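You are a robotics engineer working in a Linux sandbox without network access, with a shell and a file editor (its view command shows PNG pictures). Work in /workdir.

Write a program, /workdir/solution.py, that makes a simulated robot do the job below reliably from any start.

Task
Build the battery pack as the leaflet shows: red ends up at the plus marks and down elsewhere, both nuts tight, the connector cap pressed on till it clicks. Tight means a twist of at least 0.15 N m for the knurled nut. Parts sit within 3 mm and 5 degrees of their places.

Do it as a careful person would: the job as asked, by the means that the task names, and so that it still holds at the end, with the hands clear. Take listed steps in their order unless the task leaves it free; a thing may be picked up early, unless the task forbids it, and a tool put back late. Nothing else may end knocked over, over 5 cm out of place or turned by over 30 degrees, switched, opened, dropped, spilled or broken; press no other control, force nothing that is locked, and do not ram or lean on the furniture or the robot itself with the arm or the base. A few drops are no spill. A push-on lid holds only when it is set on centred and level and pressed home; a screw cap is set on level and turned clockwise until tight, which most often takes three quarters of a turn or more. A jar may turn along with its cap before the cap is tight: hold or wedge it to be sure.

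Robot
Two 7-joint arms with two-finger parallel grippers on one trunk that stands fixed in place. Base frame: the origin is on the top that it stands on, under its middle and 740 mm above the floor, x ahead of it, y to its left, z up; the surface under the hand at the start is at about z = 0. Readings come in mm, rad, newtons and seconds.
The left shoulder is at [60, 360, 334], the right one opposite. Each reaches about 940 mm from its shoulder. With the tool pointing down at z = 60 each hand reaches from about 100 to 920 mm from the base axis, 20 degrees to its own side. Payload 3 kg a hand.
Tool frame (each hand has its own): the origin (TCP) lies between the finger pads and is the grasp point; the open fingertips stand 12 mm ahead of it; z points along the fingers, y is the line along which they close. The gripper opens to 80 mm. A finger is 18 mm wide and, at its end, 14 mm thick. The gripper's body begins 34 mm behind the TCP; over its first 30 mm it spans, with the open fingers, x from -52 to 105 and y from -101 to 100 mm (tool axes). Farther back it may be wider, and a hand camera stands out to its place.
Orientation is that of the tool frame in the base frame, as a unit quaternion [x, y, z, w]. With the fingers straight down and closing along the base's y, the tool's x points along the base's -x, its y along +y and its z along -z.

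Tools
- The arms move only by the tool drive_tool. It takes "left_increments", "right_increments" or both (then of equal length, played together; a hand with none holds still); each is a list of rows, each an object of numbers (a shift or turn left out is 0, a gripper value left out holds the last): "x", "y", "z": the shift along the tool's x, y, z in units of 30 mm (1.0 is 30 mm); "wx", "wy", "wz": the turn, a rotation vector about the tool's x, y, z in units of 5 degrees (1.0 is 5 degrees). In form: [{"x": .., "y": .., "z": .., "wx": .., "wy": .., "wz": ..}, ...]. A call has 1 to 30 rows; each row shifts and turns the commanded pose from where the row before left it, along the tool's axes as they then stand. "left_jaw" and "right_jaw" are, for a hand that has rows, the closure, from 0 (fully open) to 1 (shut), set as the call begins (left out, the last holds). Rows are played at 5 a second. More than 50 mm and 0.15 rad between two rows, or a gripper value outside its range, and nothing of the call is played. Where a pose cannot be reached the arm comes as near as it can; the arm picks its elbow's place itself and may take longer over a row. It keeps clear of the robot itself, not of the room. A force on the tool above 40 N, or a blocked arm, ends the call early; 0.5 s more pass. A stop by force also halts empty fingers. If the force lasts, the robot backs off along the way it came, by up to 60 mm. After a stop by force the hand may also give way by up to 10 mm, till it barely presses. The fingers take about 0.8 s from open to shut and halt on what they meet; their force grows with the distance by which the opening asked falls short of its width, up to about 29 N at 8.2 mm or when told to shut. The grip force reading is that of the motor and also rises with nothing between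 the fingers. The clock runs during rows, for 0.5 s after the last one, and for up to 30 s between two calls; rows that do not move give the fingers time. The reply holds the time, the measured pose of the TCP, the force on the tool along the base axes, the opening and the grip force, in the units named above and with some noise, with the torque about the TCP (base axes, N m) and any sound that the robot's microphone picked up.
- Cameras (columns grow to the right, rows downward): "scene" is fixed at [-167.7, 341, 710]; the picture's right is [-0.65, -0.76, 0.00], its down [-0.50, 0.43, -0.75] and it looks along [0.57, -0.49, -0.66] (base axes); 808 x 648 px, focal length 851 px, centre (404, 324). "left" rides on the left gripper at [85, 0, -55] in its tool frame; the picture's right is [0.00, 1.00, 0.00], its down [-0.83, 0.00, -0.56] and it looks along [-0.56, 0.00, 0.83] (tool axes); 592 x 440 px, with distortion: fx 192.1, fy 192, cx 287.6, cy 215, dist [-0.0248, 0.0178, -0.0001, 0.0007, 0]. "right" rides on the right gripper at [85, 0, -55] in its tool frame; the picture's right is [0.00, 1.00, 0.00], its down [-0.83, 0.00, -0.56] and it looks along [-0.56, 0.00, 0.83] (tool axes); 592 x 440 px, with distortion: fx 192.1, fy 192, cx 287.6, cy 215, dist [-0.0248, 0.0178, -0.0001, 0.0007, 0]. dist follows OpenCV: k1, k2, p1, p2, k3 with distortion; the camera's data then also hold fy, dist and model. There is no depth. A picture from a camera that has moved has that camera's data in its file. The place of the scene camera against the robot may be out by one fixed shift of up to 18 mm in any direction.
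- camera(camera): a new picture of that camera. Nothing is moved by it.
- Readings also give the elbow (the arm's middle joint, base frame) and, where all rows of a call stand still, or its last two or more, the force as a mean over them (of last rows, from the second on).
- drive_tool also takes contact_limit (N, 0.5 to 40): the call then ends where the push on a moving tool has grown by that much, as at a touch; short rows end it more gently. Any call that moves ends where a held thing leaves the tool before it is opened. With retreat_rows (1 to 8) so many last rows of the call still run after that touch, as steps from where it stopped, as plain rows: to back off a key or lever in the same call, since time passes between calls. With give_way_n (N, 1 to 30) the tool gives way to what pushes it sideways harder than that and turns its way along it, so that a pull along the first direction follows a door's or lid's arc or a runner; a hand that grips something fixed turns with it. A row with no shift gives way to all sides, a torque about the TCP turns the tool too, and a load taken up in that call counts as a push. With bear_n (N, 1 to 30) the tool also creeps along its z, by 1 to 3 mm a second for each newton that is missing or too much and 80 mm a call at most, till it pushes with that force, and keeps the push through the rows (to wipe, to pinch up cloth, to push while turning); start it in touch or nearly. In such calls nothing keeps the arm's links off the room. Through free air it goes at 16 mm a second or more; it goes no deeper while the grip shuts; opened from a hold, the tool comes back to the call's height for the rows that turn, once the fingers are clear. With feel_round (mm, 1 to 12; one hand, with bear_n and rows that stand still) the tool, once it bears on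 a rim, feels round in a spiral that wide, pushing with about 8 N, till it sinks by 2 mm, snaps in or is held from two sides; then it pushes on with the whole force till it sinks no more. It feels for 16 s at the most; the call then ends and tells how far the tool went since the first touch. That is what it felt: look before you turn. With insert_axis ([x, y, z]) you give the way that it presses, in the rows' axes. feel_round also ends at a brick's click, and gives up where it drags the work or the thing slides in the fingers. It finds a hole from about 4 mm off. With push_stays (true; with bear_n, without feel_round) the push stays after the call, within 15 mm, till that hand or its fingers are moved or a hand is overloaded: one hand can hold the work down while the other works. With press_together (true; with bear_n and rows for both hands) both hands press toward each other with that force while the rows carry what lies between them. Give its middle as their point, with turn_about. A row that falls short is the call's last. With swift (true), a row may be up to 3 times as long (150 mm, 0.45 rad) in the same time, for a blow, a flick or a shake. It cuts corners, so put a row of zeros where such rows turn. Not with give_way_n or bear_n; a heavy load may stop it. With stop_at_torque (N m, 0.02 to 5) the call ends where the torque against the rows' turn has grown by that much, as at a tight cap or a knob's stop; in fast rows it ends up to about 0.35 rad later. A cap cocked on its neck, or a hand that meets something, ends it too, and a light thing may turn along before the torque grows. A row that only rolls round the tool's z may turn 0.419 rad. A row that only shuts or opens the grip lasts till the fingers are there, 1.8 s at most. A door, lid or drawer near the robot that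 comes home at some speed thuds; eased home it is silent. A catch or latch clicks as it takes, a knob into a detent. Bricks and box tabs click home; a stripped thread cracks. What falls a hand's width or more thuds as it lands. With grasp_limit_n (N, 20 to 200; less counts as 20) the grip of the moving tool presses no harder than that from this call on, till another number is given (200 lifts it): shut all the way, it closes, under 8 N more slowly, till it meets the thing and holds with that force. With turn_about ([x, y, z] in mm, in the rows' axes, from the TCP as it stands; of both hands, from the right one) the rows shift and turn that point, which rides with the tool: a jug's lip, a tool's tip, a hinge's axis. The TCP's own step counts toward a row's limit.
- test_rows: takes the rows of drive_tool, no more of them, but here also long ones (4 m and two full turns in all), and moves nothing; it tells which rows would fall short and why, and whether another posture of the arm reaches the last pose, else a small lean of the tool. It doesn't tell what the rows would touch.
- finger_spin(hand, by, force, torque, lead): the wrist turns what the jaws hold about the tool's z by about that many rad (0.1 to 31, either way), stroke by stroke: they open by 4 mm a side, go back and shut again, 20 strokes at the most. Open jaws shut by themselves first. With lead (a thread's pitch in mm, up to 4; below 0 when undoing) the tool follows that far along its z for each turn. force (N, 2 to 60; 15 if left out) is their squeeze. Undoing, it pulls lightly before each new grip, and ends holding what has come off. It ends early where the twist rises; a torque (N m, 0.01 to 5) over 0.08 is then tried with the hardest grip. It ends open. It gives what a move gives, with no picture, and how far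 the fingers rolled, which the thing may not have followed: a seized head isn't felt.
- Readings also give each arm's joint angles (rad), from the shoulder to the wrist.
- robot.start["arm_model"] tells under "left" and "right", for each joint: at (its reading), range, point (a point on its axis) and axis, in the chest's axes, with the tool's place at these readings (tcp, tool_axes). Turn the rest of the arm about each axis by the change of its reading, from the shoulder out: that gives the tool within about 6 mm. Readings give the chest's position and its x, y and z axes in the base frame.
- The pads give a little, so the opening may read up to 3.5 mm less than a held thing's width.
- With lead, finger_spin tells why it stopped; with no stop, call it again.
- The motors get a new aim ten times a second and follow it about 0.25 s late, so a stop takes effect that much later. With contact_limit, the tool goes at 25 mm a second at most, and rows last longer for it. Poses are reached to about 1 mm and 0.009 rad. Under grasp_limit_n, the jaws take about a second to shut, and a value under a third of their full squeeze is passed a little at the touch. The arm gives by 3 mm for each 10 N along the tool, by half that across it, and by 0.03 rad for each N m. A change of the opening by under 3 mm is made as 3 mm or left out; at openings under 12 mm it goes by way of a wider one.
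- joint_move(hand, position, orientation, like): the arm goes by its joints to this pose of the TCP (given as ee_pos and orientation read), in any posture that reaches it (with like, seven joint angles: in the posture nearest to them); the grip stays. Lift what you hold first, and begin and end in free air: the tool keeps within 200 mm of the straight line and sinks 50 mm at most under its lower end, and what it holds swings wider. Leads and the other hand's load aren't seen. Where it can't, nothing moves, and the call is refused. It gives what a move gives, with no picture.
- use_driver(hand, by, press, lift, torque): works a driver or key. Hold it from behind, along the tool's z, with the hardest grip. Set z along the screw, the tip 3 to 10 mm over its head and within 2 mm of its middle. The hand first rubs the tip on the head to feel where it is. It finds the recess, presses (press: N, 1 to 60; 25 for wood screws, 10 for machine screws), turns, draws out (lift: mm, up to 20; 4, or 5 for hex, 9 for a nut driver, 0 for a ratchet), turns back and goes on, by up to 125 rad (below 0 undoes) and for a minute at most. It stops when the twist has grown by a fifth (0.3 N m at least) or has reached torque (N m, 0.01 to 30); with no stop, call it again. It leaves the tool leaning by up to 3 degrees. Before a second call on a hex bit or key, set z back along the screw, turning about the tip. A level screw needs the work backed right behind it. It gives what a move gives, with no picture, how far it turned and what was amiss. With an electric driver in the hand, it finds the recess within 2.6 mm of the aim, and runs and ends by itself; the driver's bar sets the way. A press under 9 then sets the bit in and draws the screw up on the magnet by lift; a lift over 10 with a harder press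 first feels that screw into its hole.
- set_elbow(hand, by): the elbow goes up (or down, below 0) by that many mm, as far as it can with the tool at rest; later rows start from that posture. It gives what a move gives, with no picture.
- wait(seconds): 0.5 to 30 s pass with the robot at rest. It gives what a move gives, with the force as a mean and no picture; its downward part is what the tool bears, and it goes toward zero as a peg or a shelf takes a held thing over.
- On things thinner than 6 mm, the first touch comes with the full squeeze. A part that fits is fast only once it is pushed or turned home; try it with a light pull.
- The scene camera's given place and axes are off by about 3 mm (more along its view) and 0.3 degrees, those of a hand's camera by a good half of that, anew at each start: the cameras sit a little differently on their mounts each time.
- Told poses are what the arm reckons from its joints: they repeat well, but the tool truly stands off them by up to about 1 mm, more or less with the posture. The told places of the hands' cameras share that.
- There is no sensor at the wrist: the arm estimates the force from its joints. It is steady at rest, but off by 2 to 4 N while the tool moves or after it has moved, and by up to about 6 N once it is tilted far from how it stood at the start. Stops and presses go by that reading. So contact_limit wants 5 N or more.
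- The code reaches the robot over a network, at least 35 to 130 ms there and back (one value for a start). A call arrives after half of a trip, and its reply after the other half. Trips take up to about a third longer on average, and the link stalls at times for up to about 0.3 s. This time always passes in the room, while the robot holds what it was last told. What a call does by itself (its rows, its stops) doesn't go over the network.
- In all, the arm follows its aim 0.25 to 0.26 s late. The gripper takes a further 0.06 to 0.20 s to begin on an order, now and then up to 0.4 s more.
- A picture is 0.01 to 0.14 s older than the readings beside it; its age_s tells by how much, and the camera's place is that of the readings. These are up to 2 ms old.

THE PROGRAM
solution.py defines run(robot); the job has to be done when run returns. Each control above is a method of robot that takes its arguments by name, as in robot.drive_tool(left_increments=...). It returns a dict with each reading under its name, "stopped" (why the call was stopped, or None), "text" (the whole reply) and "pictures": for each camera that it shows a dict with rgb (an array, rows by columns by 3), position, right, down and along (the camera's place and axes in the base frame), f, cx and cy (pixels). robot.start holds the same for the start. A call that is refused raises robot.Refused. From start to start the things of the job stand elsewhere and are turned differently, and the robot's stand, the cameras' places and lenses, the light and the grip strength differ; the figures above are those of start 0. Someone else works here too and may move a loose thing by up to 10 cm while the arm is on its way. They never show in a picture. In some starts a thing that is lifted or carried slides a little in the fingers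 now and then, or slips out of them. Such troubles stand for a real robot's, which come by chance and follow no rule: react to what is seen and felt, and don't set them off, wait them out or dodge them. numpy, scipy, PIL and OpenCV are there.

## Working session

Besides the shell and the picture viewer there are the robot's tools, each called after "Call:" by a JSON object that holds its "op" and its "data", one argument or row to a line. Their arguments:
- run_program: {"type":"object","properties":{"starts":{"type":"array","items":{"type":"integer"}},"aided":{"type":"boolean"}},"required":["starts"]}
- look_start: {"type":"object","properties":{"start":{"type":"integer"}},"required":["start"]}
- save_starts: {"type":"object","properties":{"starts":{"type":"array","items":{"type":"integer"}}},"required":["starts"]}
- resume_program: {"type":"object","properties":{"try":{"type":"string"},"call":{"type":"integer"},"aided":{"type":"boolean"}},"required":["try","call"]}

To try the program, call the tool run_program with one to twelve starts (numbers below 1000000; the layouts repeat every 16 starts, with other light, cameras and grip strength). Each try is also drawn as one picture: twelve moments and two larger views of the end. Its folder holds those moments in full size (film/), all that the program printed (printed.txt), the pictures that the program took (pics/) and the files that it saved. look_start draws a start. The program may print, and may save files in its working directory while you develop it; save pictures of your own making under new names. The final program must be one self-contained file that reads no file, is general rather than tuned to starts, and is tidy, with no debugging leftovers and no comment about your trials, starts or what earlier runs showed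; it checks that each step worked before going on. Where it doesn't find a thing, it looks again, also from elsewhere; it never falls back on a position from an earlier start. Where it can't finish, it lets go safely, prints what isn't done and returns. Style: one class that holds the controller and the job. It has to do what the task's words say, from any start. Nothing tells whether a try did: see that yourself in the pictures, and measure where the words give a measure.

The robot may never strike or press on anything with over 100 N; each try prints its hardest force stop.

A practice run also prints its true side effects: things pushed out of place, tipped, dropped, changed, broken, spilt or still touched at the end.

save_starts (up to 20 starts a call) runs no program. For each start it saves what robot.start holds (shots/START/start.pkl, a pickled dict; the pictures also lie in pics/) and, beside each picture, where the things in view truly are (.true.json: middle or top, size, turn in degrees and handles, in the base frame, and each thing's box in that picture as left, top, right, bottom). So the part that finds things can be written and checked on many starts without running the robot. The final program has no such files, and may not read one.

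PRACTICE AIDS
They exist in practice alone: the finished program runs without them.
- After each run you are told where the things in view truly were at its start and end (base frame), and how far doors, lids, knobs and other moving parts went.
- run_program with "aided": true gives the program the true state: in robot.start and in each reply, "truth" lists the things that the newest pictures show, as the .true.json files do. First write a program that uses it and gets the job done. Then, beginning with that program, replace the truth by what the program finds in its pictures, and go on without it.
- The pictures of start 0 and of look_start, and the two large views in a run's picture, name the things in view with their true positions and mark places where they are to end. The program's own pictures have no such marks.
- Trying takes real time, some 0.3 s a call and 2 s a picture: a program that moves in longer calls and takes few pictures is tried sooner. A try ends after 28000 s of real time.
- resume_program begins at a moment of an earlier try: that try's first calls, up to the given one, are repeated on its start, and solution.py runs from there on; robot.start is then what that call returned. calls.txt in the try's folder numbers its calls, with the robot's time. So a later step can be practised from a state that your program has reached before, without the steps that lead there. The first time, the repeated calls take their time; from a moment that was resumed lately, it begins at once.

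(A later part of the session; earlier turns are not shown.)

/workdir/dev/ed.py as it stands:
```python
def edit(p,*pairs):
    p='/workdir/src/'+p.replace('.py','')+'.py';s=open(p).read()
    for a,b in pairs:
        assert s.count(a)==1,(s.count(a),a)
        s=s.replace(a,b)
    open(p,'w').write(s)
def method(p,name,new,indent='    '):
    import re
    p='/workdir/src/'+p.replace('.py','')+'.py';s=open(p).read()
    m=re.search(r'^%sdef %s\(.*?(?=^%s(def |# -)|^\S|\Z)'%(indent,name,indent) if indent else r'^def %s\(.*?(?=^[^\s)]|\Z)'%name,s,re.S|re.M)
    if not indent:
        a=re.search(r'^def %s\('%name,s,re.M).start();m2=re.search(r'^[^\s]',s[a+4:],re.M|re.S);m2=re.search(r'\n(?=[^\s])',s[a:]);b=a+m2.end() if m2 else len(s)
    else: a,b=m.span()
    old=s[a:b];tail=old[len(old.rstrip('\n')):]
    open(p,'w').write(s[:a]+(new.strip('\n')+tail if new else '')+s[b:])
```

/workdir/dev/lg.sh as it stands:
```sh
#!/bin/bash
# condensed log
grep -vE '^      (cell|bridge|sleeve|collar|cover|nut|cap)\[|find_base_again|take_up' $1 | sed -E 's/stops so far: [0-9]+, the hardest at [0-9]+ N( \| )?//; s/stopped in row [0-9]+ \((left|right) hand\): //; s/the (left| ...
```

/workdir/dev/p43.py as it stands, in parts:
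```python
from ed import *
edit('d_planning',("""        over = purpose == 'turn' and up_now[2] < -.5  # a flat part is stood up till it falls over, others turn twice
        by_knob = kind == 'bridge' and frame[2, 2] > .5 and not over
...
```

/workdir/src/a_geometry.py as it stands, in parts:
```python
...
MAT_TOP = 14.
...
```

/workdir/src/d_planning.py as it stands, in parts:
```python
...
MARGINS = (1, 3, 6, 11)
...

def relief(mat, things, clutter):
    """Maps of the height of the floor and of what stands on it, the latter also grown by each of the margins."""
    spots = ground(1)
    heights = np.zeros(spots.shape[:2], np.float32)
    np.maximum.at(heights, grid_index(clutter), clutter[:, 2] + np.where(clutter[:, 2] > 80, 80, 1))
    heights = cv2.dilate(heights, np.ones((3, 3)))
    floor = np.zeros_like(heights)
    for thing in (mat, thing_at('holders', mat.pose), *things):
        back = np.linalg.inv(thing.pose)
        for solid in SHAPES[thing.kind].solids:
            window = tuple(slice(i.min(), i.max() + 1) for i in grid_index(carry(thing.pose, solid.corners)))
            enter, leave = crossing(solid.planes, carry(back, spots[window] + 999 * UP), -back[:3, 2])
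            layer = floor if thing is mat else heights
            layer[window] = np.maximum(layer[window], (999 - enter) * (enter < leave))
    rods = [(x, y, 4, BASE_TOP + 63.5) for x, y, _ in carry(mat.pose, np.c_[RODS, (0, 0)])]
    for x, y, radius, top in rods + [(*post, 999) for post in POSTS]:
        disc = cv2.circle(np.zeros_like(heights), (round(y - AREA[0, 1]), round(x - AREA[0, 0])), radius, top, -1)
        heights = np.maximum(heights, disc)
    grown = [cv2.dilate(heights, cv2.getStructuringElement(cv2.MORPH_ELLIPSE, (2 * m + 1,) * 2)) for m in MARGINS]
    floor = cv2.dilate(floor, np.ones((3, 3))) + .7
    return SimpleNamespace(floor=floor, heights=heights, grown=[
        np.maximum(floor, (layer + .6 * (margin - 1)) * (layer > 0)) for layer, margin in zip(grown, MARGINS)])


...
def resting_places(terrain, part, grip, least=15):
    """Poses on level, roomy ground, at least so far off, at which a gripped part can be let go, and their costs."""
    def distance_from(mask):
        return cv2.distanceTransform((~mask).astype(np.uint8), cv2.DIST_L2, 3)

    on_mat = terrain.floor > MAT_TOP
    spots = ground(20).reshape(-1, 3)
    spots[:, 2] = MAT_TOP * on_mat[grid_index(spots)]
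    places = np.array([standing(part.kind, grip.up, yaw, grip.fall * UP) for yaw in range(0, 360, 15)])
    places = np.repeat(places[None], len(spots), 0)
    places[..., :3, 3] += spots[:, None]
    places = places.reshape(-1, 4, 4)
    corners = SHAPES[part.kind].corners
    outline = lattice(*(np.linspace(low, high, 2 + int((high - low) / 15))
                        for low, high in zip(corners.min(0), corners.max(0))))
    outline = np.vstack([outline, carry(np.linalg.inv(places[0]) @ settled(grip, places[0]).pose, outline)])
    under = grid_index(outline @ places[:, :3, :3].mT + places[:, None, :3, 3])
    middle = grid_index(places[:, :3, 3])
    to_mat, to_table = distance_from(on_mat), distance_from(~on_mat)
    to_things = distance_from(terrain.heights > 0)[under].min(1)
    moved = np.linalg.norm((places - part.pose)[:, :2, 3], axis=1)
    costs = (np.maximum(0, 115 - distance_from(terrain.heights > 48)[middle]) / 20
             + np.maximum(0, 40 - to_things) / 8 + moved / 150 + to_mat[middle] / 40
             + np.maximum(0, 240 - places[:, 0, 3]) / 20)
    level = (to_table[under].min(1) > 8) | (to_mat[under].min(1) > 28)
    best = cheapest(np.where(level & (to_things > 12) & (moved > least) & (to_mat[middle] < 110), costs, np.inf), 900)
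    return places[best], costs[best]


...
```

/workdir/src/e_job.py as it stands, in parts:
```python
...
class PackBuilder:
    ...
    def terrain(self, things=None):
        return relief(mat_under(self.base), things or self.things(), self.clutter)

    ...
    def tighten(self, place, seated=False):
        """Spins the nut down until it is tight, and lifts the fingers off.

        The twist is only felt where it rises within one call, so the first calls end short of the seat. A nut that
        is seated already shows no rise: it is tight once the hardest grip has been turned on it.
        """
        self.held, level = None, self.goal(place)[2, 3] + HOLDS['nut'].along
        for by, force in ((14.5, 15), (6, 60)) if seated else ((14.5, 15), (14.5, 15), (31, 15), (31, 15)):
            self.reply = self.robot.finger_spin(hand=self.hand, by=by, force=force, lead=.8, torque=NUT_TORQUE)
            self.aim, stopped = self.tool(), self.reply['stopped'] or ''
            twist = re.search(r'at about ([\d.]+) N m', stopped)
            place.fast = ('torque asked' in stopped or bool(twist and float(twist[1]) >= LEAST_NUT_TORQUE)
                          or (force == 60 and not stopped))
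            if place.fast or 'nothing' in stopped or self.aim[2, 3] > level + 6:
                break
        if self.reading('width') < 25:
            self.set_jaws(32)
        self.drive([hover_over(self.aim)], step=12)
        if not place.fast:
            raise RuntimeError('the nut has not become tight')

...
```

Call:
{"op": "run_program", "data": {
  "starts": [49,51,52,53,56,59,61,63]
}}

```text
start 49: the program ran to its end; ended at 1478 s after 679 calls; force stops 0; side effects: none; picture: runs/040_start49/film.png
truly, at the start (base frame, mm): lithium cell middle [362.0, 178.0, 47.0], turned -90.0 degrees; lithium cell middle [376.0, 225.0, 33.0], turned 179.0 degrees; lithium cell middle [480.0, 83.0, 33.0], turned 41.0 degrees; lithium cell middle [424.0, 132.0, 47.0], turned 120.0 degrees; lithium cell middle [362.0, 86.0, 47.0], turned -170.0 degrees; lithium cell middle [424.0, 86.0, 47.0], turned -100.0 degrees; lithium cell middle [438.0, -2.0, 47.0], turned 46.0 degrees; lithium cell middle [397.0, 49.0, 47.0], turned 177.0 degrees; rod sleeve middle [241.0, 155.0, 29.0], turned -34.0 degrees; contact bridge middle [199.0, -16.0, 18.0], turned -33.0 degrees; rod sleeve middle [315.0, 207.0, 29.0], turned -126.0 degrees; contact bridge middle [247.0, -322.0, 22.0], turned -164.0 degrees; cell collar middle [430.0, -268.0, 24.0], turned -90.0 degrees; pack cover middle [344.0, -272.0, 25.0], turned -90.0 degrees; knurled nut middle [284.0, 60.0, 21.0], turned -38.0 degrees; knurled nut middle [283.0, -15.0, 21.0], turned -54.0 degrees
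truly, at the end (base frame, mm): contact bridge middle [339.0, -93.0, 92.0], turned 0.0 degrees; contact bridge middle [340.0, -47.0, 92.0], turned 179.0 degrees; cell collar middle [340.0, -70.0, 80.0], turned -91.0 degrees; pack cover middle [340.0, -70.0, 93.0], turned -91.0 degrees; knurled nut middle [340.0, -10.0, 103.0], turned -107.0 degrees; knurled nut middle [339.0, -130.0, 103.0], turned -90.0 degrees; connector cap middle [339.0, -158.0, 39.0], turned 90.0 degrees; orange crew t-shirt middle [98.0, -650.0, 30.0], its own corners (two of the hem, then the upper outer ends) [[21.0, -629.0, 2.0], [87.0, -679.0, 5.0], [86.0, -736.0, 1.0], [43.0, -561.0, 1.0]], the middle of its top edge [197.0, -675.0, 9.0], 18% lying open; battery kit leaflet middle [613.0, -80.0, 133.0], turned -92.0 degrees; cell holder middle [340.0, -84.0, 60.0], turned -90.0 degrees; folded orange t-shirt middle [90.0, -1073.0, 31.0], turned -89.0 degrees; battery kit board middle [340.0, -70.0, 13.0], turned -90.0 degrees; folded orange t-shirt middle [98.0, -1068.0, 10.0], turned -91.0 degrees
t=1478 / the nut has not become tight / The pack is built.

start 51: the program ran to its end; ended at 1251 s after 646 calls; force stops 0; side effects: none; picture: runs/040_start51/film.png
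truly, at the start (base frame, mm): lithium cell middle [362.0, 178.0, 47.0], turned -90.0 degrees; lithium cell middle [242.0, 135.0, 47.0], turned -154.0 degrees; lithium cell middle [423.0, -155.0, 47.0], turned 75.0 degrees; lithium cell middle [424.0, 132.0, 47.0], turned 120.0 degrees; lithium cell middle [362.0, 86.0, 47.0], turned -170.0 degrees; lithium cell middle [424.0, 86.0, 47.0], turned -100.0 degrees; lithium cell middle [454.0, -105.0, 47.0], turned -4.0 degrees; lithium cell middle [436.0, -6.0, 47.0], turned -149.0 degrees; rod sleeve middle [232.0, 57.0, 29.0], turned -116.0 degrees; contact bridge middle [267.0, -51.0, 22.0], turned 143.0 degrees; rod sleeve middle [220.0, -198.0, 29.0], turned -142.0 degrees; contact bridge middle [218.0, -357.0, 19.0], turned 152.0 degrees; cell collar middle [430.0, -268.0, 24.0], turned -90.0 degrees; pack cover middle [344.0, -272.0, 25.0], turned -90.0 degrees; knurled nut middle [276.0, 26.0, 21.0], turned 96.0 degrees; knurled nut middle [195.0, -24.0, 7.0], turned 16.0 degrees
truly, at the end (base frame, mm): contact bridge middle [339.0, -93.0, 92.0], turned 179.0 degrees; contact bridge middle [340.0, -47.0, 92.0], turned 179.0 degrees; cell collar middle [340.0, -70.0, 80.0], turned -91.0 degrees; pack cover middle [340.0, -70.0, 93.0], turned -91.0 degrees; knurled nut middle [340.0, -10.0, 103.0], turned 70.0 degrees; knurled nut middle [339.0, -130.0, 103.0], turned -60.0 degrees; connector cap middle [339.0, -158.0, 39.0], turned -89.0 degrees; orange crew t-shirt middle [99.0, -650.0, 30.0], its own corners (two of the hem, then the upper outer ends) [[21.0, -629.0, 2.0], [87.0, -679.0, 5.0], [86.0, -736.0, 1.0], [43.0, -561.0, 1.0]], the middle of its top edge [197.0, -675.0, 9.0], 18% lying open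; battery kit leaflet middle [620.0, -79.0, 133.0], turned -89.0 degrees; cell holder middle [340.0, -84.0, 60.0], turned -90.0 degrees; folded orange t-shirt middle [90.0, -1073.0, 31.0], turned -89.0 degrees; battery kit board middle [340.0, -70.0, 13.0], turned -90.0 degrees; folded orange t-shirt middle [99.0, -1068.0, 10.0], turned -91.0 degrees
t=1250 / the fingers have met something on the way down to the nut / The pack is built.

start 52: the program ran to its end; ended at 1562 s after 792 calls; force stops 1, the hardest at 40 N; side effects: none; picture: runs/040_start52/film.png
truly, at the start (base frame, mm): lithium cell middle [362.0, 128.0, 47.0], turned -90.0 degrees; lithium cell middle [321.0, 124.0, 47.0], turned 82.0 degrees; lithium cell middle [502.0, 6.0, 24.0], turned -27.0 degrees; lithium cell middle [424.0, 82.0, 47.0], turned 120.0 degrees; lithium cell middle [362.0, 36.0, 47.0], turned -170.0 degrees; lithium cell middle [424.0, 36.0, 47.0], turned -100.0 degrees; lithium cell middle [490.0, -303.0, 33.0], turned 60.0 degrees; lithium cell middle [315.0, 65.0, 47.0], turned 135.0 degrees; rod sleeve middle [190.0, -90.0, 15.0], turned 172.0 degrees; contact bridge middle [264.0, -382.0, 22.0], turned 93.0 degrees; rod sleeve middle [288.0, 30.0, 29.0], turned 8.0 degrees; contact bridge middle [474.0, -380.0, 21.0], turned 130.0 degrees; cell collar middle [411.0, -179.0, 24.0], turned -92.0 degrees; pack cover middle [344.0, -322.0, 25.0], turned -90.0 degrees; knurled nut middle [262.0, 105.0, 21.0], turned 32.0 degrees; knurled nut middle [211.0, 20.0, 21.0], turned -87.0 degrees
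truly, at the end (base frame, mm): contact bridge middle [340.0, -97.0, 92.0], turned 89.0 degrees; contact bridge middle [339.0, -143.0, 92.0], turned -91.0 degrees; cell collar middle [340.0, -120.0, 80.0], turned 89.0 degrees; pack cover middle [340.0, -120.0, 93.0], turned -91.0 degrees; knurled nut middle [339.0, -180.0, 103.0], turned 39.0 degrees; knurled nut middle [340.0, -60.0, 103.0], turned -125.0 degrees; connector cap middle [339.0, -208.0, 39.0], turned -90.0 degrees; orange crew t-shirt middle [99.0, -700.0, 30.0], its own corners (two of the hem, then the upper outer ends) [[21.0, -679.0, 2.0], [87.0, -729.0, 5.0], [86.0, -786.0, 1.0], [44.0, -611.0, 1.0]], the middle of its top edge [197.0, -725.0, 9.0], 18% lying open; battery kit leaflet middle [615.0, -120.0, 133.0], turned -90.0 degrees; cell holder middle [340.0, -134.0, 60.0], turned -90.0 degrees; battery kit board middle [340.0, -120.0, 13.0], turned -90.0 degrees; folded orange t-shirt middle [90.0, -1123.0, 31.0], turned -89.0 degrees; folded orange t-shirt middle [99.0, -1118.0, 10.0], turned -91.0 degrees
t=1562 / the nut has not become tight / the pack was leaning / the left arm fell short: None / The pack is built.

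start 53: the program ran to its end; ended at 1280 s after 673 calls; force stops 0; side effects: none; picture: runs/040_start53/film.png
truly, at the start (base frame, mm): lithium cell middle [362.0, 178.0, 47.0], turned -90.0 degrees; lithium cell middle [371.0, 227.0, 33.0], turned 124.0 degrees; lithium cell middle [306.0, 54.0, 47.0], turned -55.0 degrees; lithium cell middle [424.0, 132.0, 47.0], turned 120.0 degrees; lithium cell middle [362.0, 86.0, 47.0], turned -170.0 degrees; lithium cell middle [424.0, 86.0, 47.0], turned -100.0 degrees; lithium cell middle [459.0, -137.0, 47.0], turned 118.0 degrees; lithium cell middle [433.0, -33.0, 47.0], turned -48.0 degrees; rod sleeve middle [222.0, 27.0, 29.0], turned 30.0 degrees; contact bridge middle [223.0, -205.0, 22.0], turned -154.0 degrees; rod sleeve middle [200.0, -135.0, 15.0], turned -53.0 degrees; contact bridge middle [194.0, -301.0, 15.0], turned -90.0 degrees; cell collar middle [430.0, -268.0, 24.0], turned -90.0 degrees; pack cover middle [344.0, -272.0, 25.0], turned -90.0 degrees; knurled nut middle [223.0, 91.0, 21.0], turned 14.0 degrees; knurled nut middle [216.0, -16.0, 21.0], turned 116.0 degrees
truly, at the end (base frame, mm): contact bridge middle [340.0, -47.0, 92.0], turned 180.0 degrees; contact bridge middle [340.0, -92.0, 92.0], turned 0.0 degrees; cell collar middle [340.0, -70.0, 80.0], turned -90.0 degrees; pack cover middle [340.0, -70.0, 93.0], turned -90.0 degrees; knurled nut middle [340.0, -10.0, 103.0], turned 4.0 degrees; knurled nut middle [340.0, -130.0, 103.0], turned 114.0 degrees; connector cap middle [340.0, -158.0, 39.0], turned 90.0 degrees; battery kit leaflet middle [593.0, -56.0, 133.0], turned -93.0 degrees; orange crew t-shirt middle [99.0, -650.0, 30.0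], its own corners (two of the hem, then the upper outer ends) [[21.0, -629.0, 2.0], [87.0, -679.0, 5.0], [86.0, -736.0, 1.0], [43.0, -561.0, 1.0]], the middle of its top edge [197.0, -675.0, 9.0], 18% lying open; cell holder middle [340.0, -84.0, 60.0], turned -90.0 degrees; folded orange t-shirt middle [90.0, -1073.0, 31.0], turned -89.0 degrees; battery kit board middle [340.0, -70.0, 13.0], turned -90.0 degrees; folded orange t-shirt middle [99.0, -1068.0, 10.0], turned -91.0 degrees
t=1280 / The pack is built.

start 56: the program ran to its end; ended at 1907 s after 1057 calls; force stops 0; side effects: none; picture: runs/040_start56/film.png
truly, at the start (base frame, mm): lithium cell middle [362.0, 178.0, 47.0], turned -90.0 degrees; lithium cell middle [217.0, 176.0, 47.0], turned -117.0 degrees; lithium cell middle [362.0, 132.0, 47.0], turned 50.0 degrees; lithium cell middle [424.0, 132.0, 47.0], turned 120.0 degrees; lithium cell middle [362.0, 86.0, 47.0], turned -170.0 degrees; lithium cell middle [424.0, 86.0, 47.0], turned -100.0 degrees; lithium cell middle [501.0, -93.0, 27.0], turned 122.0 degrees; lithium cell middle [444.0, -174.0, 47.0], turned -74.0 degrees; rod sleeve middle [199.0, 222.0, 15.0], turned -149.0 degrees; contact bridge middle [255.0, -181.0, 22.0], turned 84.0 degrees; rod sleeve middle [294.0, -113.0, 29.0], turned -88.0 degrees; contact bridge middle [238.0, -379.0, 8.0], turned -63.0 degrees; cell collar middle [430.0, -268.0, 24.0], turned -90.0 degrees; pack cover middle [344.0, -272.0, 25.0], turned -90.0 degrees; knurled nut middle [179.0, 62.0, 7.0], turned -91.0 degrees; knurled nut middle [275.0, -3.0, 21.0], turned -176.0 degrees
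truly, at the end (base frame, mm): lithium cell middle [352.0, -58.0, 52.0], turned -101.0 degrees; lithium cell middle [352.0, -104.0, 52.0], turned 83.0 degrees; lithium cell middle [352.0, -80.0, 52.0], turned -82.0 degrees; lithium cell middle [352.0, -35.0, 52.0], turned -74.0 degrees; contact bridge middle [340.0, -47.0, 92.0], turned 90.0 degrees; contact bridge middle [340.0, -92.0, 92.0], turned -90.0 degrees; cell collar middle [340.0, -69.0, 80.0], turned -90.0 degrees; pack cover middle [341.0, -70.0, 93.0], turned -90.0 degrees; knurled nut middle [340.0, -129.0, 103.0], turned -52.0 degrees; knurled nut middle [340.0, -9.0, 103.0], turned -171.0 degrees; connector cap middle [341.0, -157.0, 39.0], turned -90.0 degrees; battery kit leaflet middle [607.0, -72.0, 133.0], turned -91.0 degrees; power plug middle [151.0, 704.0, 6.0], turned 90.0 degrees; cell holder middle [340.0, -84.0, 60.0], turned -90.0 degrees; wiring chart middle [523.0, 835.0, 133.0], turned -90.0 degrees; video lead middle [37.0, 886.0, 3.0]
t=1906 / the cell has slipped out of the fingers / the nut has slipped out of the fingers / the nut has slipped out of the fingers / the cap has slipped out of the fingers / The pack is built.

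start 59: the program ran to its end; ended at 1120 s after 602 calls; force stops 0; side effects: none; picture: runs/040_start59/film.png
truly, at the start (base frame, mm): lithium cell middle [312.0, 228.0, 47.0], turned -90.0 degrees; lithium cell middle [188.0, 241.0, 47.0], turned -12.0 degrees; lithium cell middle [414.0, 49.0, 47.0], turned -4.0 degrees; lithium cell middle [374.0, 182.0, 47.0], turned 120.0 degrees; lithium cell middle [312.0, 136.0, 47.0], turned -170.0 degrees; lithium cell middle [374.0, 136.0, 47.0], turned -100.0 degrees; lithium cell middle [388.0, -11.0, 47.0], turned 140.0 degrees; lithium cell middle [415.0, -94.0, 47.0], turned -53.0 degrees; rod sleeve middle [196.0, 200.0, 29.0], turned -47.0 degrees; contact bridge middle [175.0, -180.0, 22.0], turned -149.0 degrees; rod sleeve middle [143.0, 5.0, 15.0], turned 64.0 degrees; contact bridge middle [224.0, -263.0, 22.0], turned 88.0 degrees; cell collar middle [380.0, -218.0, 24.0], turned -90.0 degrees; pack cover middle [294.0, -222.0, 25.0], turned -90.0 degrees; knurled nut middle [168.0, 72.0, 21.0], turned -123.0 degrees; knurled nut middle [212.0, -4.0, 21.0], turned 26.0 degrees
truly, at the end (base frame, mm): contact bridge middle [289.0, -43.0, 92.0], turned 179.0 degrees; contact bridge middle [290.0, 3.0, 92.0], turned 89.0 degrees; cell collar middle [290.0, -20.0, 80.0], turned -91.0 degrees; pack cover middle [290.0, -19.0, 93.0], turned -91.0 degrees; knurled nut middle [290.0, 40.0, 103.0], turned -178.0 degrees; knurled nut middle [289.0, -80.0, 103.0], turned -40.0 degrees; connector cap middle [289.0, -108.0, 39.0], turned -90.0 degrees; battery kit leaflet middle [559.0, 17.0, 133.0], turned -88.0 degrees; cell holder middle [290.0, -34.0, 60.0], turned -90.0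 degrees; folded orange t-shirt middle [40.0, -1023.0, 31.0], turned -89.0 degrees; battery kit board middle [290.0, -20.0, 13.0], turned -90.0 degrees; folded orange t-shirt middle [48.0, -1018.0, 10.0], turned -91.0 degrees
t=1120 / The pack is built.

start 61: the program ran to its end; ended at 1583 s after 801 calls; force stops 0; side effects: none; picture: runs/040_start61/film.png
truly, at the start (base frame, mm): lithium cell middle [362.0, 178.0, 47.0], turned -90.0 degrees; lithium cell middle [169.0, 159.0, 9.0], turned -91.0 degrees; lithium cell middle [482.0, -58.0, 33.0], turned 31.0 degrees; lithium cell middle [424.0, 132.0, 47.0], turned 120.0 degrees; lithium cell middle [362.0, 86.0, 47.0], turned -170.0 degrees; lithium cell middle [424.0, 86.0, 47.0], turned -100.0 degrees; lithium cell middle [403.0, -159.0, 47.0], turned -63.0 degrees; lithium cell middle [317.0, 149.0, 47.0], turned 88.0 degrees; rod sleeve middle [216.0, -32.0, 29.0], turned -59.0 degrees; contact bridge middle [268.0, -176.0, 22.0], turned 146.0 degrees; rod sleeve middle [277.0, -119.0, 29.0], turned 4.0 degrees; contact bridge middle [201.0, -334.0, 18.0], turned -13.0 degrees; cell collar middle [430.0, -268.0, 24.0], turned -90.0 degrees; pack cover middle [344.0, -272.0, 25.0], turned -90.0 degrees; knurled nut middle [191.0, 30.0, 7.0], turned -66.0 degrees; knurled nut middle [267.0, -37.0, 21.0], turned 35.0 degrees
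truly, at the end (base frame, mm): contact bridge middle [340.0, -47.0, 92.0], turned 180.0 degrees; contact bridge middle [340.0, -92.0, 92.0], turned 90.0 degrees; cell collar middle [340.0, -70.0, 80.0], turned -91.0 degrees; pack cover middle [340.0, -69.0, 93.0], turned -91.0 degrees; knurled nut middle [340.0, -9.0, 103.0], turned -176.0 degrees; knurled nut middle [340.0, -129.0, 103.0], turned -50.0 degrees; connector cap middle [339.0, -157.0, 39.0], turned 90.0 degrees; orange crew t-shirt middle [98.0, -650.0, 30.0], its own corners (two of the hem, then the upper outer ends) [[21.0, -629.0, 2.0], [87.0, -679.0, 5.0], [86.0, -736.0, 1.0], [43.0, -561.0, 1.0]], the middle of its top edge [197.0, -675.0, 9.0], 18% lying open; battery kit leaflet middle [615.0, -70.0, 133.0], turned -90.0 degrees; cell holder middle [340.0, -84.0, 60.0], turned -90.0 degrees; folded orange t-shirt middle [90.0, -1073.0, 31.0], turned -89.0 degrees; battery kit board middle [340.0, -70.0, 13.0], turned -90.0 degrees; folded orange t-shirt middle [98.0, -1068.0, 10.0], turned -91.0 degrees
t=1583 / the fingers have met something on the way down to the nut / the nut has not become tight / The pack is built.

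start 63: the program ran to its end; ended at 1344 s after 712 calls; force stops 0; side effects: none; picture: runs/040_start63/film.png
truly, at the start (base frame, mm): lithium cell middle [362.0, 178.0, 47.0], turned -90.0 degrees; lithium cell middle [247.0, 12.0, 47.0], turned -95.0 degrees; lithium cell middle [485.0, 98.0, 33.0], turned 123.0 degrees; lithium cell middle [424.0, 132.0, 47.0], turned 120.0 degrees; lithium cell middle [362.0, 86.0, 47.0], turned -170.0 degrees; lithium cell middle [424.0, 86.0, 47.0], turned -100.0 degrees; lithium cell middle [389.0, -6.0, 47.0], turned 0.0 degrees; lithium cell middle [391.0, -82.0, 47.0], turned -53.0 degrees; contact bridge middle [276.0, -118.0, 22.0], turned -103.0 degrees; rod sleeve middle [456.0, 208.0, 29.0], turned 174.0 degrees; contact bridge middle [226.0, -379.0, 8.0], turned 109.0 degrees; cell collar middle [430.0, -268.0, 24.0], turned -90.0 degrees; pack cover middle [344.0, -272.0, 25.0], turned -90.0 degrees; knurled nut middle [252.0, 96.0, 21.0], turned -111.0 degrees; knurled nut middle [279.0, -43.0, 21.0], turned 52.0 degrees; connector cap middle [191.0, -130.0, 8.0], turned 123.0 degrees
truly, at the end (base frame, mm): lithium cell middle [328.0, -81.0, 52.0], turned 167.0 degrees; lithium cell middle [351.0, -105.0, 52.0], turned 119.0 degrees; lithium cell middle [329.0, -58.0, 52.0], turned -157.0 degrees; lithium cell middle [328.0, -104.0, 52.0], turned -69.0 degrees; lithium cell middle [329.0, -35.0, 52.0], turned -23.0 degrees; rod sleeve middle [339.0, -130.0, 55.0], turned -113.0 degrees; contact bridge middle [340.0, -47.0, 92.0], turned 179.0 degrees; contact bridge middle [339.0, -92.0, 92.0], turned 89.0 degrees; cell collar middle [340.0, -70.0, 80.0], turned -91.0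 degrees; pack cover middle [340.0, -69.0, 93.0], turned -90.0 degrees; knurled nut middle [340.0, -10.0, 103.0], turned -149.0 degrees; knurled nut middle [340.0, -130.0, 103.0], turned 2.0 degrees; connector cap middle [339.0, -158.0, 39.0], turned 90.0 degrees; orange crew t-shirt middle [99.0, -650.0, 30.0], its own corners (two of the hem, then the upper outer ends) [[21.0, -629.0, 2.0], [87.0, -679.0, 5.0], [86.0, -736.0, 1.0], [43.0, -561.0, 1.0]], the middle of its top edge [197.0, -675.0, 9.0], 18% lying open; cell holder middle [340.0, -84.0, 60.0], turned -90.0 degrees; battery kit leaflet middle [623.0, -77.0, 133.0], turned -90.0 degrees
t=1344 / The pack is built.
```

```bash
cd /workdir; for f in runs/040_start*/log.txt; do echo $f; grep -h "^      finger\|\] tighten\|near_place nut" $f | sed -E 's/ +/ /g; s/F \[[^]]*\]//; s/fingers rolled:/r/; s/stopped: it turns too hard, or the strokes slip/HARD/; s/stopped: the twist at the wrist rose.*/ROSE/; s/finger //; s/\| strokes: /s/; s/.*tighten.*/\n T/' | cut -c1-100 | tr '\n' ';' | sed 's/; T/\n T/g'; echo; done
```

```text
runs/040_start49/log.txt

 T; [339.5 -9.4 113.2]  w 31.0 r 14.504 s6; [339.1 -8.4 111.9]  w 31.0 r 14.504 s6; [338.9 -8. 113.3]  w 30.4 r 15.882 s6; [338.9 -9.6 116.2]  w 30.7 r 14.504 s7; near_place nut s0.72 e0.75 d[ 0.5 -1.3 0.2 -0.2 -0.2 -0. ];
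 T; [340.5 -8.9 111.2]  w 30.4 r 14.504 s7; [340.4 -9.4 111.1]  w 30.7 r 0.297 s2 | ROSE;
 T; [ 339.7 -129.5 113.8]  w 31.0 r 14.504 s6; [ 339.3 -129.3 112. ]  w 31.0 r 14.504 s6; [ 338.9 -129.9 112.1]  w 31.0 r 11.013 s7 | ROSE;
runs/040_start51/log.txt

 T; [340. -9.3 112.2]  w 30.0 r 14.504 s6; [339.6 -9.4 111.1]  w 31.1 r 14.504 s7; [339.5 -8.9 110.5]  w 30.9 r 10.664 s6 | HARD, at about 0.21 N m;
 T; [ 339.7 -129.1 111.8]  w 30.0 r 14.504 s6; [ 339.6 -129.4 111.9]  w 31.1 r 14.504 s6; [ 339.4 -128. 111.8]  w 30.0 r 15.359 s7 | ROSE;
runs/040_start52/log.txt

 T; [339.4 -59.4 112.1]  w 31.5 r 14.504 s6; [339.3 -60.1 108.6]  w 31.2 r 14.504 s6; [340. -59.6 109.9]  w 31.2 r 14.207 s7 | ROSE;
 T; [ 339.7 -179.2 111.4]  w 31.2 r 11.345 s8; [ 343.7 -178.1 116.4]  w 0.0 r 6.283 s3 | stopped: the grip shut on nothing; near_place nut s0.73 e0.77 d[-0.3 0.4 2.7 -0.9 1.1 0. ];
 T; [ 339.8 -179.6 111.7]  w 31.5 r 14.504 s6; [ 339.5 -179.7 111.3]  w 30.8 r 7.679 s5 | ROSE;
runs/040_start53/log.txt

 T; [339. -8.7 112.1]  w 31.2 r 14.486 s6; [338.9 -9.3 110.4]  w 31.0 r 14.504 s6; [339.3 -9.4 111.3]  w 30.7 r 9.791 s6 | HARD, at about 0.21 N m;
 T; [ 338.8 -129.1 113.8]  w 31.0 r 14.504 s6; [ 338.2 -129.2 113.1]  w 31.0 r 14.504 s6; [ 338.4 -127.7 113.1]  w 30.2 r 17.802 s7; [ 338.7 -128.1 114.2]  w 30.7 r 4.73 s4 | ROSE;
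runs/040_start56/log.txt
 near_place nut s0.14 e0.20 d[-14.4 -24.3 7.9 0.4 -5.1 0. ]; near_place nut s0.19 e0.21 d[-12.4 23.7 0.5 -1.4 3.9 0. ];
 T; [338.5 -9.1 112.9]  w 30.0 r 14.504 s6; [338.8 -9.8 112.6]  w 31.1 r 14.504 s6; [338.3 -9.8 113.9]  w 30.2 r 12.06 s7 | ROSE; near_place nut s0.18 e0.23 d[ -4.6 23.1 6.5 -15.9 6.6 -0.6];
 T; [ 338.6 -129.4 114.1]  w 31.4 r 14.504 s6; [ 338.6 -129.6 113.4]  w 31.4 r 14.504 s6; [ 338.7 -129.5 114.5]  w 31.1 r 11.013 s6 | HARD, at about 0.23 N m;
runs/040_start59/log.txt

 T; [290.7 40.3 112.5]  w 31.3 r 14.504 s6; [290.3 39.9 110.6]  w 31.0 r 14.504 s7; [290.6 40.1 109.2]  w 31.0 r 8.378 s5 | HARD, at about 0.24 N m;
 T; [289.4 -79.3 112. ]  w 31.0 r 14.504 s6; [289.6 -79.3 109.6]  w 31.0 r 14.504 s6; [289.3 -79.3 108.6]  w 31.0 r 9.372 s5 | ROSE;
runs/040_start61/log.txt

 T; [339.8 -10.6 113.4]  w 31.5 r 14.504 s6; [339.5 -9.8 111.8]  w 30.9 r 14.504 s6; [339.5 -10.2 111.8]  w 30.8 r 13.701 s7 | ROSE;
 T; [ 338.8 -130.4 111.4]  w 30.8 r 14.504 s6; [ 339.8 -129.8 111. ]  w 31.1 r 14.504 s6; [ 339.3 -131.2 111.1]  w 50.2 r 12.741 s5; [ 339.8 -128.6 113.4]  w 31.3 r 15.708 s6; near_place nut s0.75 e0.78 d[-0.4 -0. 0.1 -0.1 1. 0. ];
 T; [ 339. -130.1 112.3]  w 30.3 r 14.504 s6; [ 339.3 -130. 112.2]  w 30.8 r 0.035 s2 | ROSE;
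runs/040_start63/log.txt

 T; [339.2 -9.2 113.3]  w 31.3 r 14.504 s6; [339.1 -9.6 112.4]  w 31.1 r 14.504 s6; [340.1 -9.5 114.6]  w 30.5 r 10.193 s7 | ROSE;
 T; [ 339.7 -129.6 112.4]  w 30.0 r 14.504 s6; [ 339.6 -129.6 110.5]  w 31.1 r 14.504 s6; [ 339.2 -129.2 108.9]  w 31.1 r 10.193 s6 | ROSE;
```

```bash
cd /workdir; dev/lg.sh runs/040_start52/log.txt | grep -B14 -A32 "Setback: the nut" | cut -c1-200; grep -n "40 N" runs/040_start52/log.txt | head -2 | cut -c1-300
```

```text
 finger [339.4 -59.4 112.1] F [-0.1, -0.5, -0.5] w 31.5 fingers rolled: 14.504 | strokes: 6
 finger [339.3 -60.1 108.6] F [1.0, -0.9, -0.9] w 31.2 fingers rolled: 14.504 | strokes: 6
 finger [340. -59.6 109.9] F [-0.1, -1.6, -0.1] w 31.2 fingers rolled: 14.207 | strokes: 7 | stopped: the twist at the wrist rose to the torque asked for
[624 1125s left] confirm nut[-60. 0. 62.5]
 judge.fit nut e0.74 c0.90 s0.69 d[0. 0.7 0 0. 0 0 ]
[627 1125s left] pick nut[262.2 105.3 21. ] up[0. 0 1.] grip([262.2 105.3 28. ] -170/0 w19 o31 c0.0) 
 pick.refit nut e0.68 c0.81 s0.59 d[0.4 0.1 0. 0. 0. 0 ]
[638 1140s left] fit_in nut[60. 0. 62.5] [340.3 -180. 107.3]
 held nut s0.54 d[-0.2 0 0.1 0. 0 0 ]
 fit_in.fit base e0.53 c0.85 s0.48 d[0.1 1.2 0 0 0 0.1]
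 drive_ [340.2 -179.1 113.6] F [-1.5, -0.6, 0.1] w 18.6 touch
[646 1150s left] tighten nut[60. 0. 62.5]
 finger [339.7 -179.2 111.4] F [-0.7, -0.9, -0.5] w 31.2 fingers rolled: 11.345 | strokes: 8
 finger [343.7 -178.1 116.4] F [-0.8, 0.0, 0.5] w 0.0 fingers rolled: 6.283 | strokes: 3 | stopped: the grip shut on nothing
Setback: the nut has not become tight
[650 1257s left] recover
[650 1257s left] withdraw
[667 1284s left] keep_upright 
 drive_ [340.1 -119. 103.2] F [-1.2, -0.2, -5.3] w 50.9 touch
Setback: the pack was leaning
[681 1304s left] recover
[681 1304s left] withdraw
[698 1330s left] keep_upright 
[698 1330s left] examine nut[60. 0. 62.5] 0.45
 near_place nut s0.73 e0.77 d[-0.3 0.4 2.7 -0.9 1.1 0. ]
[705 1342s left] tighten nut[60. 0. 62.5]
 finger [339.8 -179.6 111.7] F [-0.9, -1.4, -0.5] w 31.5 fingers rolled: 14.504 | strokes: 6
 finger [339.5 -179.7 111.3] F [0.3, -0.2, -0.1] w 30.8 fingers rolled: 7.679 | strokes: 5 | stopped: the twist at the wrist rose to the torque asked for
[708 1442s left] confirm nut[60. 0. 62.5]
 judge.fit nut e0.78 c0.89 s0.72 d[-1.3 0.6 0. 0. 0. 0. ]
[709 1442s left] survey 
 base [340.2 -119.4 40.3 0. 0.1 -89.8] missing {} clutter 44952
[737 1465s left] pick cap[244.9 -222.1 21.5] up[0. 0. 1.] grip([244.9 -222.1 28.7] 35/9 w21 o33 c0.1) 
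 pick.refit cap e0.78 c0.82 s0.68 d[0.1 0.3 0. 0. 0 -0.3]
[746 1495s left] put_down [260. -300. 21.5]
 held cap s0.55 d[0. 0. 0. 0 0. 0.]
 drive_ [259.9 -300.4 29.3] F [-1.2, -0.4, 0.7] w 19.8 touch
 put_down.refit cap e0.78 c0.75 s0.64 d[-0.6 -0.2 0. 0. 0 0.1]
[754 1506s left] inspect cap[259.4 -300.2 21.5] up[0. 0. 1.]
[762 1514s left] pick cap[259.5 -300.4 21.5] up[0. 0 1.] grip([259.5 -300.4 30.2] 29/29 w21 o33 c1.2) 
 pick.refit cap e0.82 c0.81 s0.71 d[-0.1 0.4 0 0. 0 0.3]
 drive_ [260.4 -299.3 33.5] F [1.2, 0.3, 4.8] w 19.4 the force on the tool passed its limit at 40 N (the readings are from after the stop)
[771 1533s left] fit_in cap[88. 0. -1.5] [340.5 -207.4 38.7]
 held cap s0.41 d[0. -0.4 0.2 0 0 0 ]
 fit_in.fit base e0.70 c0.36 s0.39 d[-0.9 1.1 0 0. 0 -0.4]
 drive_ [339. -208.5 50.9] F [-1.0, -4.5, -1.3] w 20.5 heard: snap | touch
[781 1549s left] press_home cap[88. 0. -1.5]
344:      drive_ [ 260.4 -299.3   33.5] F [1.2, 0.3, 4.8] w 19.4 stopped in row 1 (left hand): the force on the tool passed its limit at 40 N (the readings are from after the stop)
```

```bash
cd /workdir; sed -n 338,346p runs/040_start52/log.txt | cut -c1-250; sed -n 760,773p runs/040_start52/calls.txt; dev/lg.sh runs/040_start52/log.txt | grep -B6 -A8 "Setback: the left" | cut -c1-200; for s in 51 61; do dev/lg.sh runs/040_start$s/log.txt | grep -B5 -A14 "Setback: the fingers" | grep -v near_pl| cut -c1-170; done
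```

```text
      cap[ 259.5 -300.4   21.5] up[ 0. -0.  1.] rest s0.64
[760 1514s cpu248 left] take_up left
[762 1514s cpu249 left] pick cap[ 259.5 -300.4   21.5] up[ 0. -0.  1.] grip([ 259.5 -300.4   30.2] 29/29 w21 o33 c1.2) 
      drive_ [ 258.9 -300.    52.1] F [0.1, -0.4, -0.1] w 32.7 
    pick.refit cap e0.82 c0.81 s0.71 d[-0.1  0.4 -0.   0.  -0.   0.3]
      drive_ [ 259.3 -299.6   30.2] F [-1.0, -0.7, 0.2] w 32.7 
      drive_ [ 260.4 -299.3   33.5] F [1.2, 0.3, 4.8] w 19.4 stopped in row 1 (left hand): the force on the tool passed its limit at 40 N (the readings are from after the stop)
[771 1533s cpu249 left] fit_in cap[88.   0.  -1.5] [ 340.5 -207.4   38.7]
    held cap s0.41 d[ 0.  -0.4  0.2 -0.  -0.  -0. ]
760 1514.6 s camera
761 1516.9 s test_rows
762 1517.0 s test_rows
763 1522.9 s drive_tool
764 1523.9 s drive_tool
765 1523.9 s camera
766 1528.1 s drive_tool
767 1528.2 s camera
768 1529.4 s drive_tool
769 1531.1 s drive_tool
770 1532.3 s drive_tool
771 1533.4 s drive_tool
772 1533.6 s test_rows
773 1537.9 s drive_tool
 drive_ [260.4 -299.3 33.5] F [1.2, 0.3, 4.8] w 19.4 the force on the tool passed its limit at 40 N (the readings are from after the stop)
[771 1533s left] fit_in cap[88. 0. -1.5] [340.5 -207.4 38.7]
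 held cap s0.41 d[0. -0.4 0.2 0 0 0 ]
 fit_in.fit base e0.70 c0.36 s0.39 d[-0.9 1.1 0 0. 0 -0.4]
 drive_ [339. -208.5 50.9] F [-1.0, -4.5, -1.3] w 20.5 heard: snap | touch
[781 1549s left] press_home cap[88. 0. -1.5]
Setback: the left arm fell short: None
[789 1558s left] withdraw
The pack is built.
 judge.fit nut e0.68 c0.89 s0.63 d[-0.7 0.7 0 0. 0. 0 ]
[547 936s left] pick nut[195. -24. 7.] up[0 0 1.] grip([195. -24. 14.] -11/0 w19 o31 c0.0) 
 pick.refit nut e0.80 c0.78 s0.68 d[0.3 0. 0 0 0. 0. ]
 drive_ [196.1 -24.5 26.3] F [-0.8, 1.2, -0.3] w 30.9 touch
 drive_ [195.7 -23.9 26.4] F [-0.9, 2.8, 0.5] w 31.1 touch
Setback: the fingers have met something on the way down to the nut
[556 955s left] recover
[556 955s left] withdraw
[559 960s left] survey 
 base [339.6 -69.2 40.5 0 0.1 -89.9] missing {} clutter 6341
[586 980s left] pick nut[195.3 -23.9 7. ] up[0 0 1.] grip([195.3 -23.9 14. ] -176/0 w20 o32 c0.0) 
 pick.refit nut e0.74 c0.92 s0.70 d[-0.5 -0.1 0. 0 0. 0 ]
[600 1015s left] fit_in nut[60. 0. 62.5] [339.8 -129.2 107.5]
 held nut s0.62 d[-0.5 -0.1 0.5 0 0 0. ]
 fit_in.fit base e0.54 c0.84 s0.48 d[-0.3 0.3 0 0. 0 -0.1]
 drive_ [339.9 -129.4 114. ] F [-1.0, 2.1, 0.8] w 18.9 touch
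[610 1026s left] tighten nut[60. 0. 62.5]
 finger [339.7 -129.1 111.8] F [0.1, 1.7, 0.4] w 30.0 fingers rolled: 14.504 | strokes: 6
 finger [339.6 -129.4 111.9] F [1.3, -0.1, 0.2] w 31.1 fingers rolled: 14.504 | strokes: 6
 finger [339.4 -128. 111.8] F [0.3, 2.1, -0.7] w 30.0 fingers rolled: 15.359 | strokes: 7 | stopped: the twist at the wrist rose to the torque asked for
 judge.fit cover e0.68 c0.75 s0.56 d[0.6 0.2 0 0. 0. 0 ]
[572 780s left] pick nut[191.2 30. 7. ] up[0 0. 1.] grip([191.2 30. 14. ] -156/0 w20 o32 c0.0) 
 pick.refit nut e0.72 c0.80 s0.62 d[0.3 -0.4 0 0 0. 0. ]
 drive_ [191.3 29.7 26.6] F [0.7, -0.1, 1.2] w 32.0 touch
 drive_ [191.5 29.4 26.5] F [1.1, -0.1, 1.8] w 32.0 touch
Setback: the fingers have met something on the way down to the nut
[585 799s left] recover
[585 799s left] withdraw
[588 803s left] survey 
 base [340.3 -70.4 40.4 0. 0.1 -90.1] missing {} clutter 6932
[615 821s left] pick nut[191.5 29.6 7. ] up[0 0. 1.] grip([191.5 29.6 14. ] 175/0 w20 o32 c0.0) 
 pick.refit nut e0.80 c0.87 s0.73 d[-0.6 0.2 0 0 0 0. ]
[628 854s left] fit_in nut[-60. 0. 62.5] [340.5 -10.5 107.5]
 held nut s0.53 d[0.2 -0.1 -0.2 0. 0 0. ]
 fit_in.fit base e0.59 c0.95 s0.57 d[0 0 0. 0 0 -0.1]
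 drive_ [340.3 -10.5 114.9] F [1.5, 0.2, 2.1] w 19.0 touch
[633 860s left] tighten nut[-60. 0. 62.5]
 finger [339.8 -10.6 113.4] F [1.2, -0.1, 1.3] w 31.5 fingers rolled: 14.504 | strokes: 6
 finger [339.5 -9.8 111.8] F [1.4, -1.1, 0.2] w 30.9 fingers rolled: 14.504 | strokes: 6
 finger [339.5 -10.2 111.8] F [0.2, -1.3, 1.7] w 30.8 fingers rolled: 13.701 | strokes: 7 | stopped: the twist at the wrist rose to the torque asked for
```

```bash
cd /workdir/dev; python - <<'E'
from ed import *
edit('d_planning',("""    grown = [cv2.dilate(heights, cv2.getStructuringElement(cv2.MORPH_ELLIPSE, (2 * m + 1,) * 2)) for m in MARGINS]
    floor = cv2.dilate(floor, np.ones((3, 3))) + .7
    return SimpleNamespace(floor=floor, heights=heights, grown=[
        np.maximum(floor, (layer + .6 * (margin - 1)) * (layer > 0)) for layer, margin in zip(grown, MARGINS)])
""","""    return SimpleNamespace(floor=widened(floor, 1), heights=heights, grown=[
        np.maximum(widened(floor + .7, min(margin, 3)), widened(heights + .6 * (margin - 1) * (heights > 0), margin))
        for margin in MARGINS])
"""),
("def relief(mat, things, clutter):","""def widened(heights, margin):
    return cv2.dilate(heights, cv2.getStructuringElement(cv2.MORPH_ELLIPSE, (2 * margin + 1,) * 2))


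def relief(mat, things, clutter):"""),
("on_mat = terrain.floor > MAT_TOP\n","on_mat = terrain.floor > MAT_TOP / 2\n"))
edit('e_job',("((14.5, 15), (14.5, 15), (31, 15), (31, 15))","((14.5, 15), (14.5, 15), (31, 15), (12, 60))"),
("(force == 60 and not stopped)","(seated and force == 60 and not stopped)"))
E
grep -n "\.floor" ../src/*.py; (OMP_NUM_THREADS=1 timeout 550 python t8.py 0 1 2 3 4 5 6 7 > o1.txt &  OMP_NUM_THREADS=1 timeout 550 python t8.py 8 9 10 11 12 13 14 15 > o2.txt; wait); cat o1.txt o2.txt | sed 's/cel //g; s/sle //g' | cut -c1-420
```

```text
../src/d_planning.py:342:    on_mat = terrain.floor > MAT_TOP / 2
../src/d_planning.py:381:    level, found = terrain.floor[grid_index(part.pose[:3, 3])], []
../src/d_planning.py:385:        if np.abs(terrain.floor[under] - level).max() < 3 and (terrain.heights[under] < passed[..., 2] + 1).all():
0 55s OK <l> [bridge [ 197 -370    7] 165/-30 > [ 260 -280   21] -90/-30] [cell [514 140   9] 177/9 > [440 260   8] 15/9] <r> [cell [440 260   8] 15/-30 > [320 260  32] 0/60] <l> col bri [bridge [248 -74  21] 152/15 > [ 260 -240   21] 105/14] bri cov nut [nut [195  85   9] 0/-19 > [240 100  22] 165/54] nut <r> [cap [ 175 -173    7] 80/45 > [ 400 -280   22] 135/-29] [cap [ 401 -281   20] 135/39 > [ 400 -260   22] 135/
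1 27s OK <l> <r> col <l> bri bri cov nut [nut [283 -15  20] -172/34 > [ 420 -280   21] -172/35] nut cap(-103/29>-89/30)
2 69s OK <l> [cap [147 -52   7] -5/29 > [400   0  20] 0/30] <r> [cell [451 -83  22] 0/-12 > [360 140  22] 57/15] [cell [360 140  22] -122/-30 > [380 160  46] -152/60] [sleeve [347 273   6] -94/-24 > [320 300  15] -14/57] col bri <l> [bridge [ 189 -306   18] -133/-16 > [380 140  21] -90/-35] bri [cover [ 293 -222   24] -90/10 > [ 300 -360    3] 180/10] cov <r> nut [nut [214  19  20] 167/25 > [240 180  21] 17/25] nut [
3 29s OK <l> [bridge [267 -51  21] -119/0 > [ 260 -260   21] -90/0] [bridge [ 218 -357   19] 176/-5 > [ 280 -420    7] -149/-30] <r> <l> col bri bri cov nut nut cap(-140/40>-90/40)
4 45s OK <l> [cell [501   5  23] 0/-12 > [400 220   8] 4/15] {shift cell True no4 5s} [cell [400 220   8] -175/-29 > [440 200  32] -160/59] [collar [ 410 -179   24] -92/10 > [ 420 -260   24] -90/10] col bri <r> bri <l> cov nut nut [cap [ 236 -138   21] -3/0 > [ 280 -320   21] 0/0] cap(89/29>-90/30)
5 26s OK <l> col bri [bridge [ 194 -301   15] -180/-15 > [ 260 -260   21] 89/-39] bri cov nut nut cap(-140/40>-90/40)
6 67s OK <l> [collar [ 443 -202   23] -84/4 > [ 420 -240   24] -90/5] [cell [178  66   8] 178/15 > [ 260 -280   22] -90/15] [cell [ 260 -280   22] 89/-30 > [ 260 -300   46] 44/60] [cell [502  54   9] 0/0 > [520 140   8] -74/0] {shift cell True no10 5s} [cell [520 140   8] 15/0 > [440 280   8] 30/0] {shift cell True no4 5s} [cell [440 280   8] 120/-29 > [460 260  32] 120/59] <r> col bri [bridge [ 189 -259   14] -175/0
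7 39s OK <l> <r> [cell [500 -78  23] 0/-9 > [ 500 -380    8] 13/20] [cell [ 500 -380    8] -166/-29 > [ 480 -400   32] -136/60] <l> col bri bri cov nut nut [cap [ 283 -116   21] 169/30 > [ 420 -240   21] 165/29] cap(-15/29>-89/30)
8 103s OK <l> <r> [cell [499 -92  27] 0/-14 > [ 460 -400    8] -3/25] [cell [ 460 -400    8] -3/44 > [ 480 -400   32] 26/-45] <l> col bri bri cov [nut [275  -2  21] -168/30 > [ 420 -240   21] -153/29] nut {turn nut False no0 12s} [nut [179  62   7] 175/15 > [ 260 -240   21] 109/14] {turn nut False no0 11s} [nut [ 260 -240   21] -70/0 > [ 400 -280   21] -55/0] <r> [nut [ 400 -280   21] 154/-35 > [ 420 -300   23] -100/
9 90s OK <l> col bri bri cov [nut [275 -17  21] 163/24 > [ 420 -240   21] 165/25] nut {turn nut False no0 11s} [nut [181 100   7] 165/14 > [240 100  21] 179/15] {turn nut False no0 10s} [nut [240 100  21] -105/-14 > [ 260 -240   21] -105/-14] {turn nut False no0 10s} [nut [ 260 -240   21] -75/0 > [ 400 -280   21] -75/0] <r> [nut [ 400 -280   21] 165/-34 > [ 420 -300   23] -104/54] {turn nut True no0 10s} [nut [ 420 -
10 49s OK <l> <r> [sleeve [191  -6   6] -1/14 > [240 100  20] 104/15] <l> [sleeve [240 100  20] -75/45 > [320 160  28] -134/-45] [collar [ 421 -112   23] -92/4 > [ 420 -220   24] -90/5] col bri bri cov <r> nut [nut [263 -15  20] 128/20 > [ 420 -240   21] 130/19] nut [cap [193 -99   7] 7/15 > [ 420 -240   20] 14/14] [cap [ 420 -240   20] 105/39 > [ 420 -260   22] 89/-34] cap(89/29>-89/30)
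11 26s OK <l> [nut [212  -4  21] 101/-14 > [ 340 -340    7] 165/-14] <r> col bri <l> bri cov nut nut cap(-140/40>-90/40)
12 32s OK <l> <r> col <l> bri bri cov [nut [201  95   9] 179/44 > [ 240 -180   22] -165/-30] nut [nut [284  68  21] -175/14 > [ 280 -200   21] 179/15] nut cap(-140/40>-90/40)
13 33s OK <l> [cell [169 159   9] 179/44 > [240 140  46] 180/-45] <r> <l> col bri [bridge [ 201 -334   18] 169/-28 > [ 260 -300   29] -90/-30] bri cov nut [nut [267 -37  21] 140/19 > [ 280 -260   21] 120/19] nut cap(-140/40>-90/40)
14 25s OK <l> col bri [bridge [ 196 -295   17] -134/-26 > [ 260 -260   21] 89/-40] bri cov <r> nut nut <l> cap(-140/40>-90/40)
15 29s OK <l> [sleeve [193  98   6] 179/39 > [240 180  29] -150/-41] <r> col bri <l> bri cov nut [nut [279 -43  21] -158/40 > [ 420 -240   21] -135/40] nut cap(-140/40>-90/40)
```

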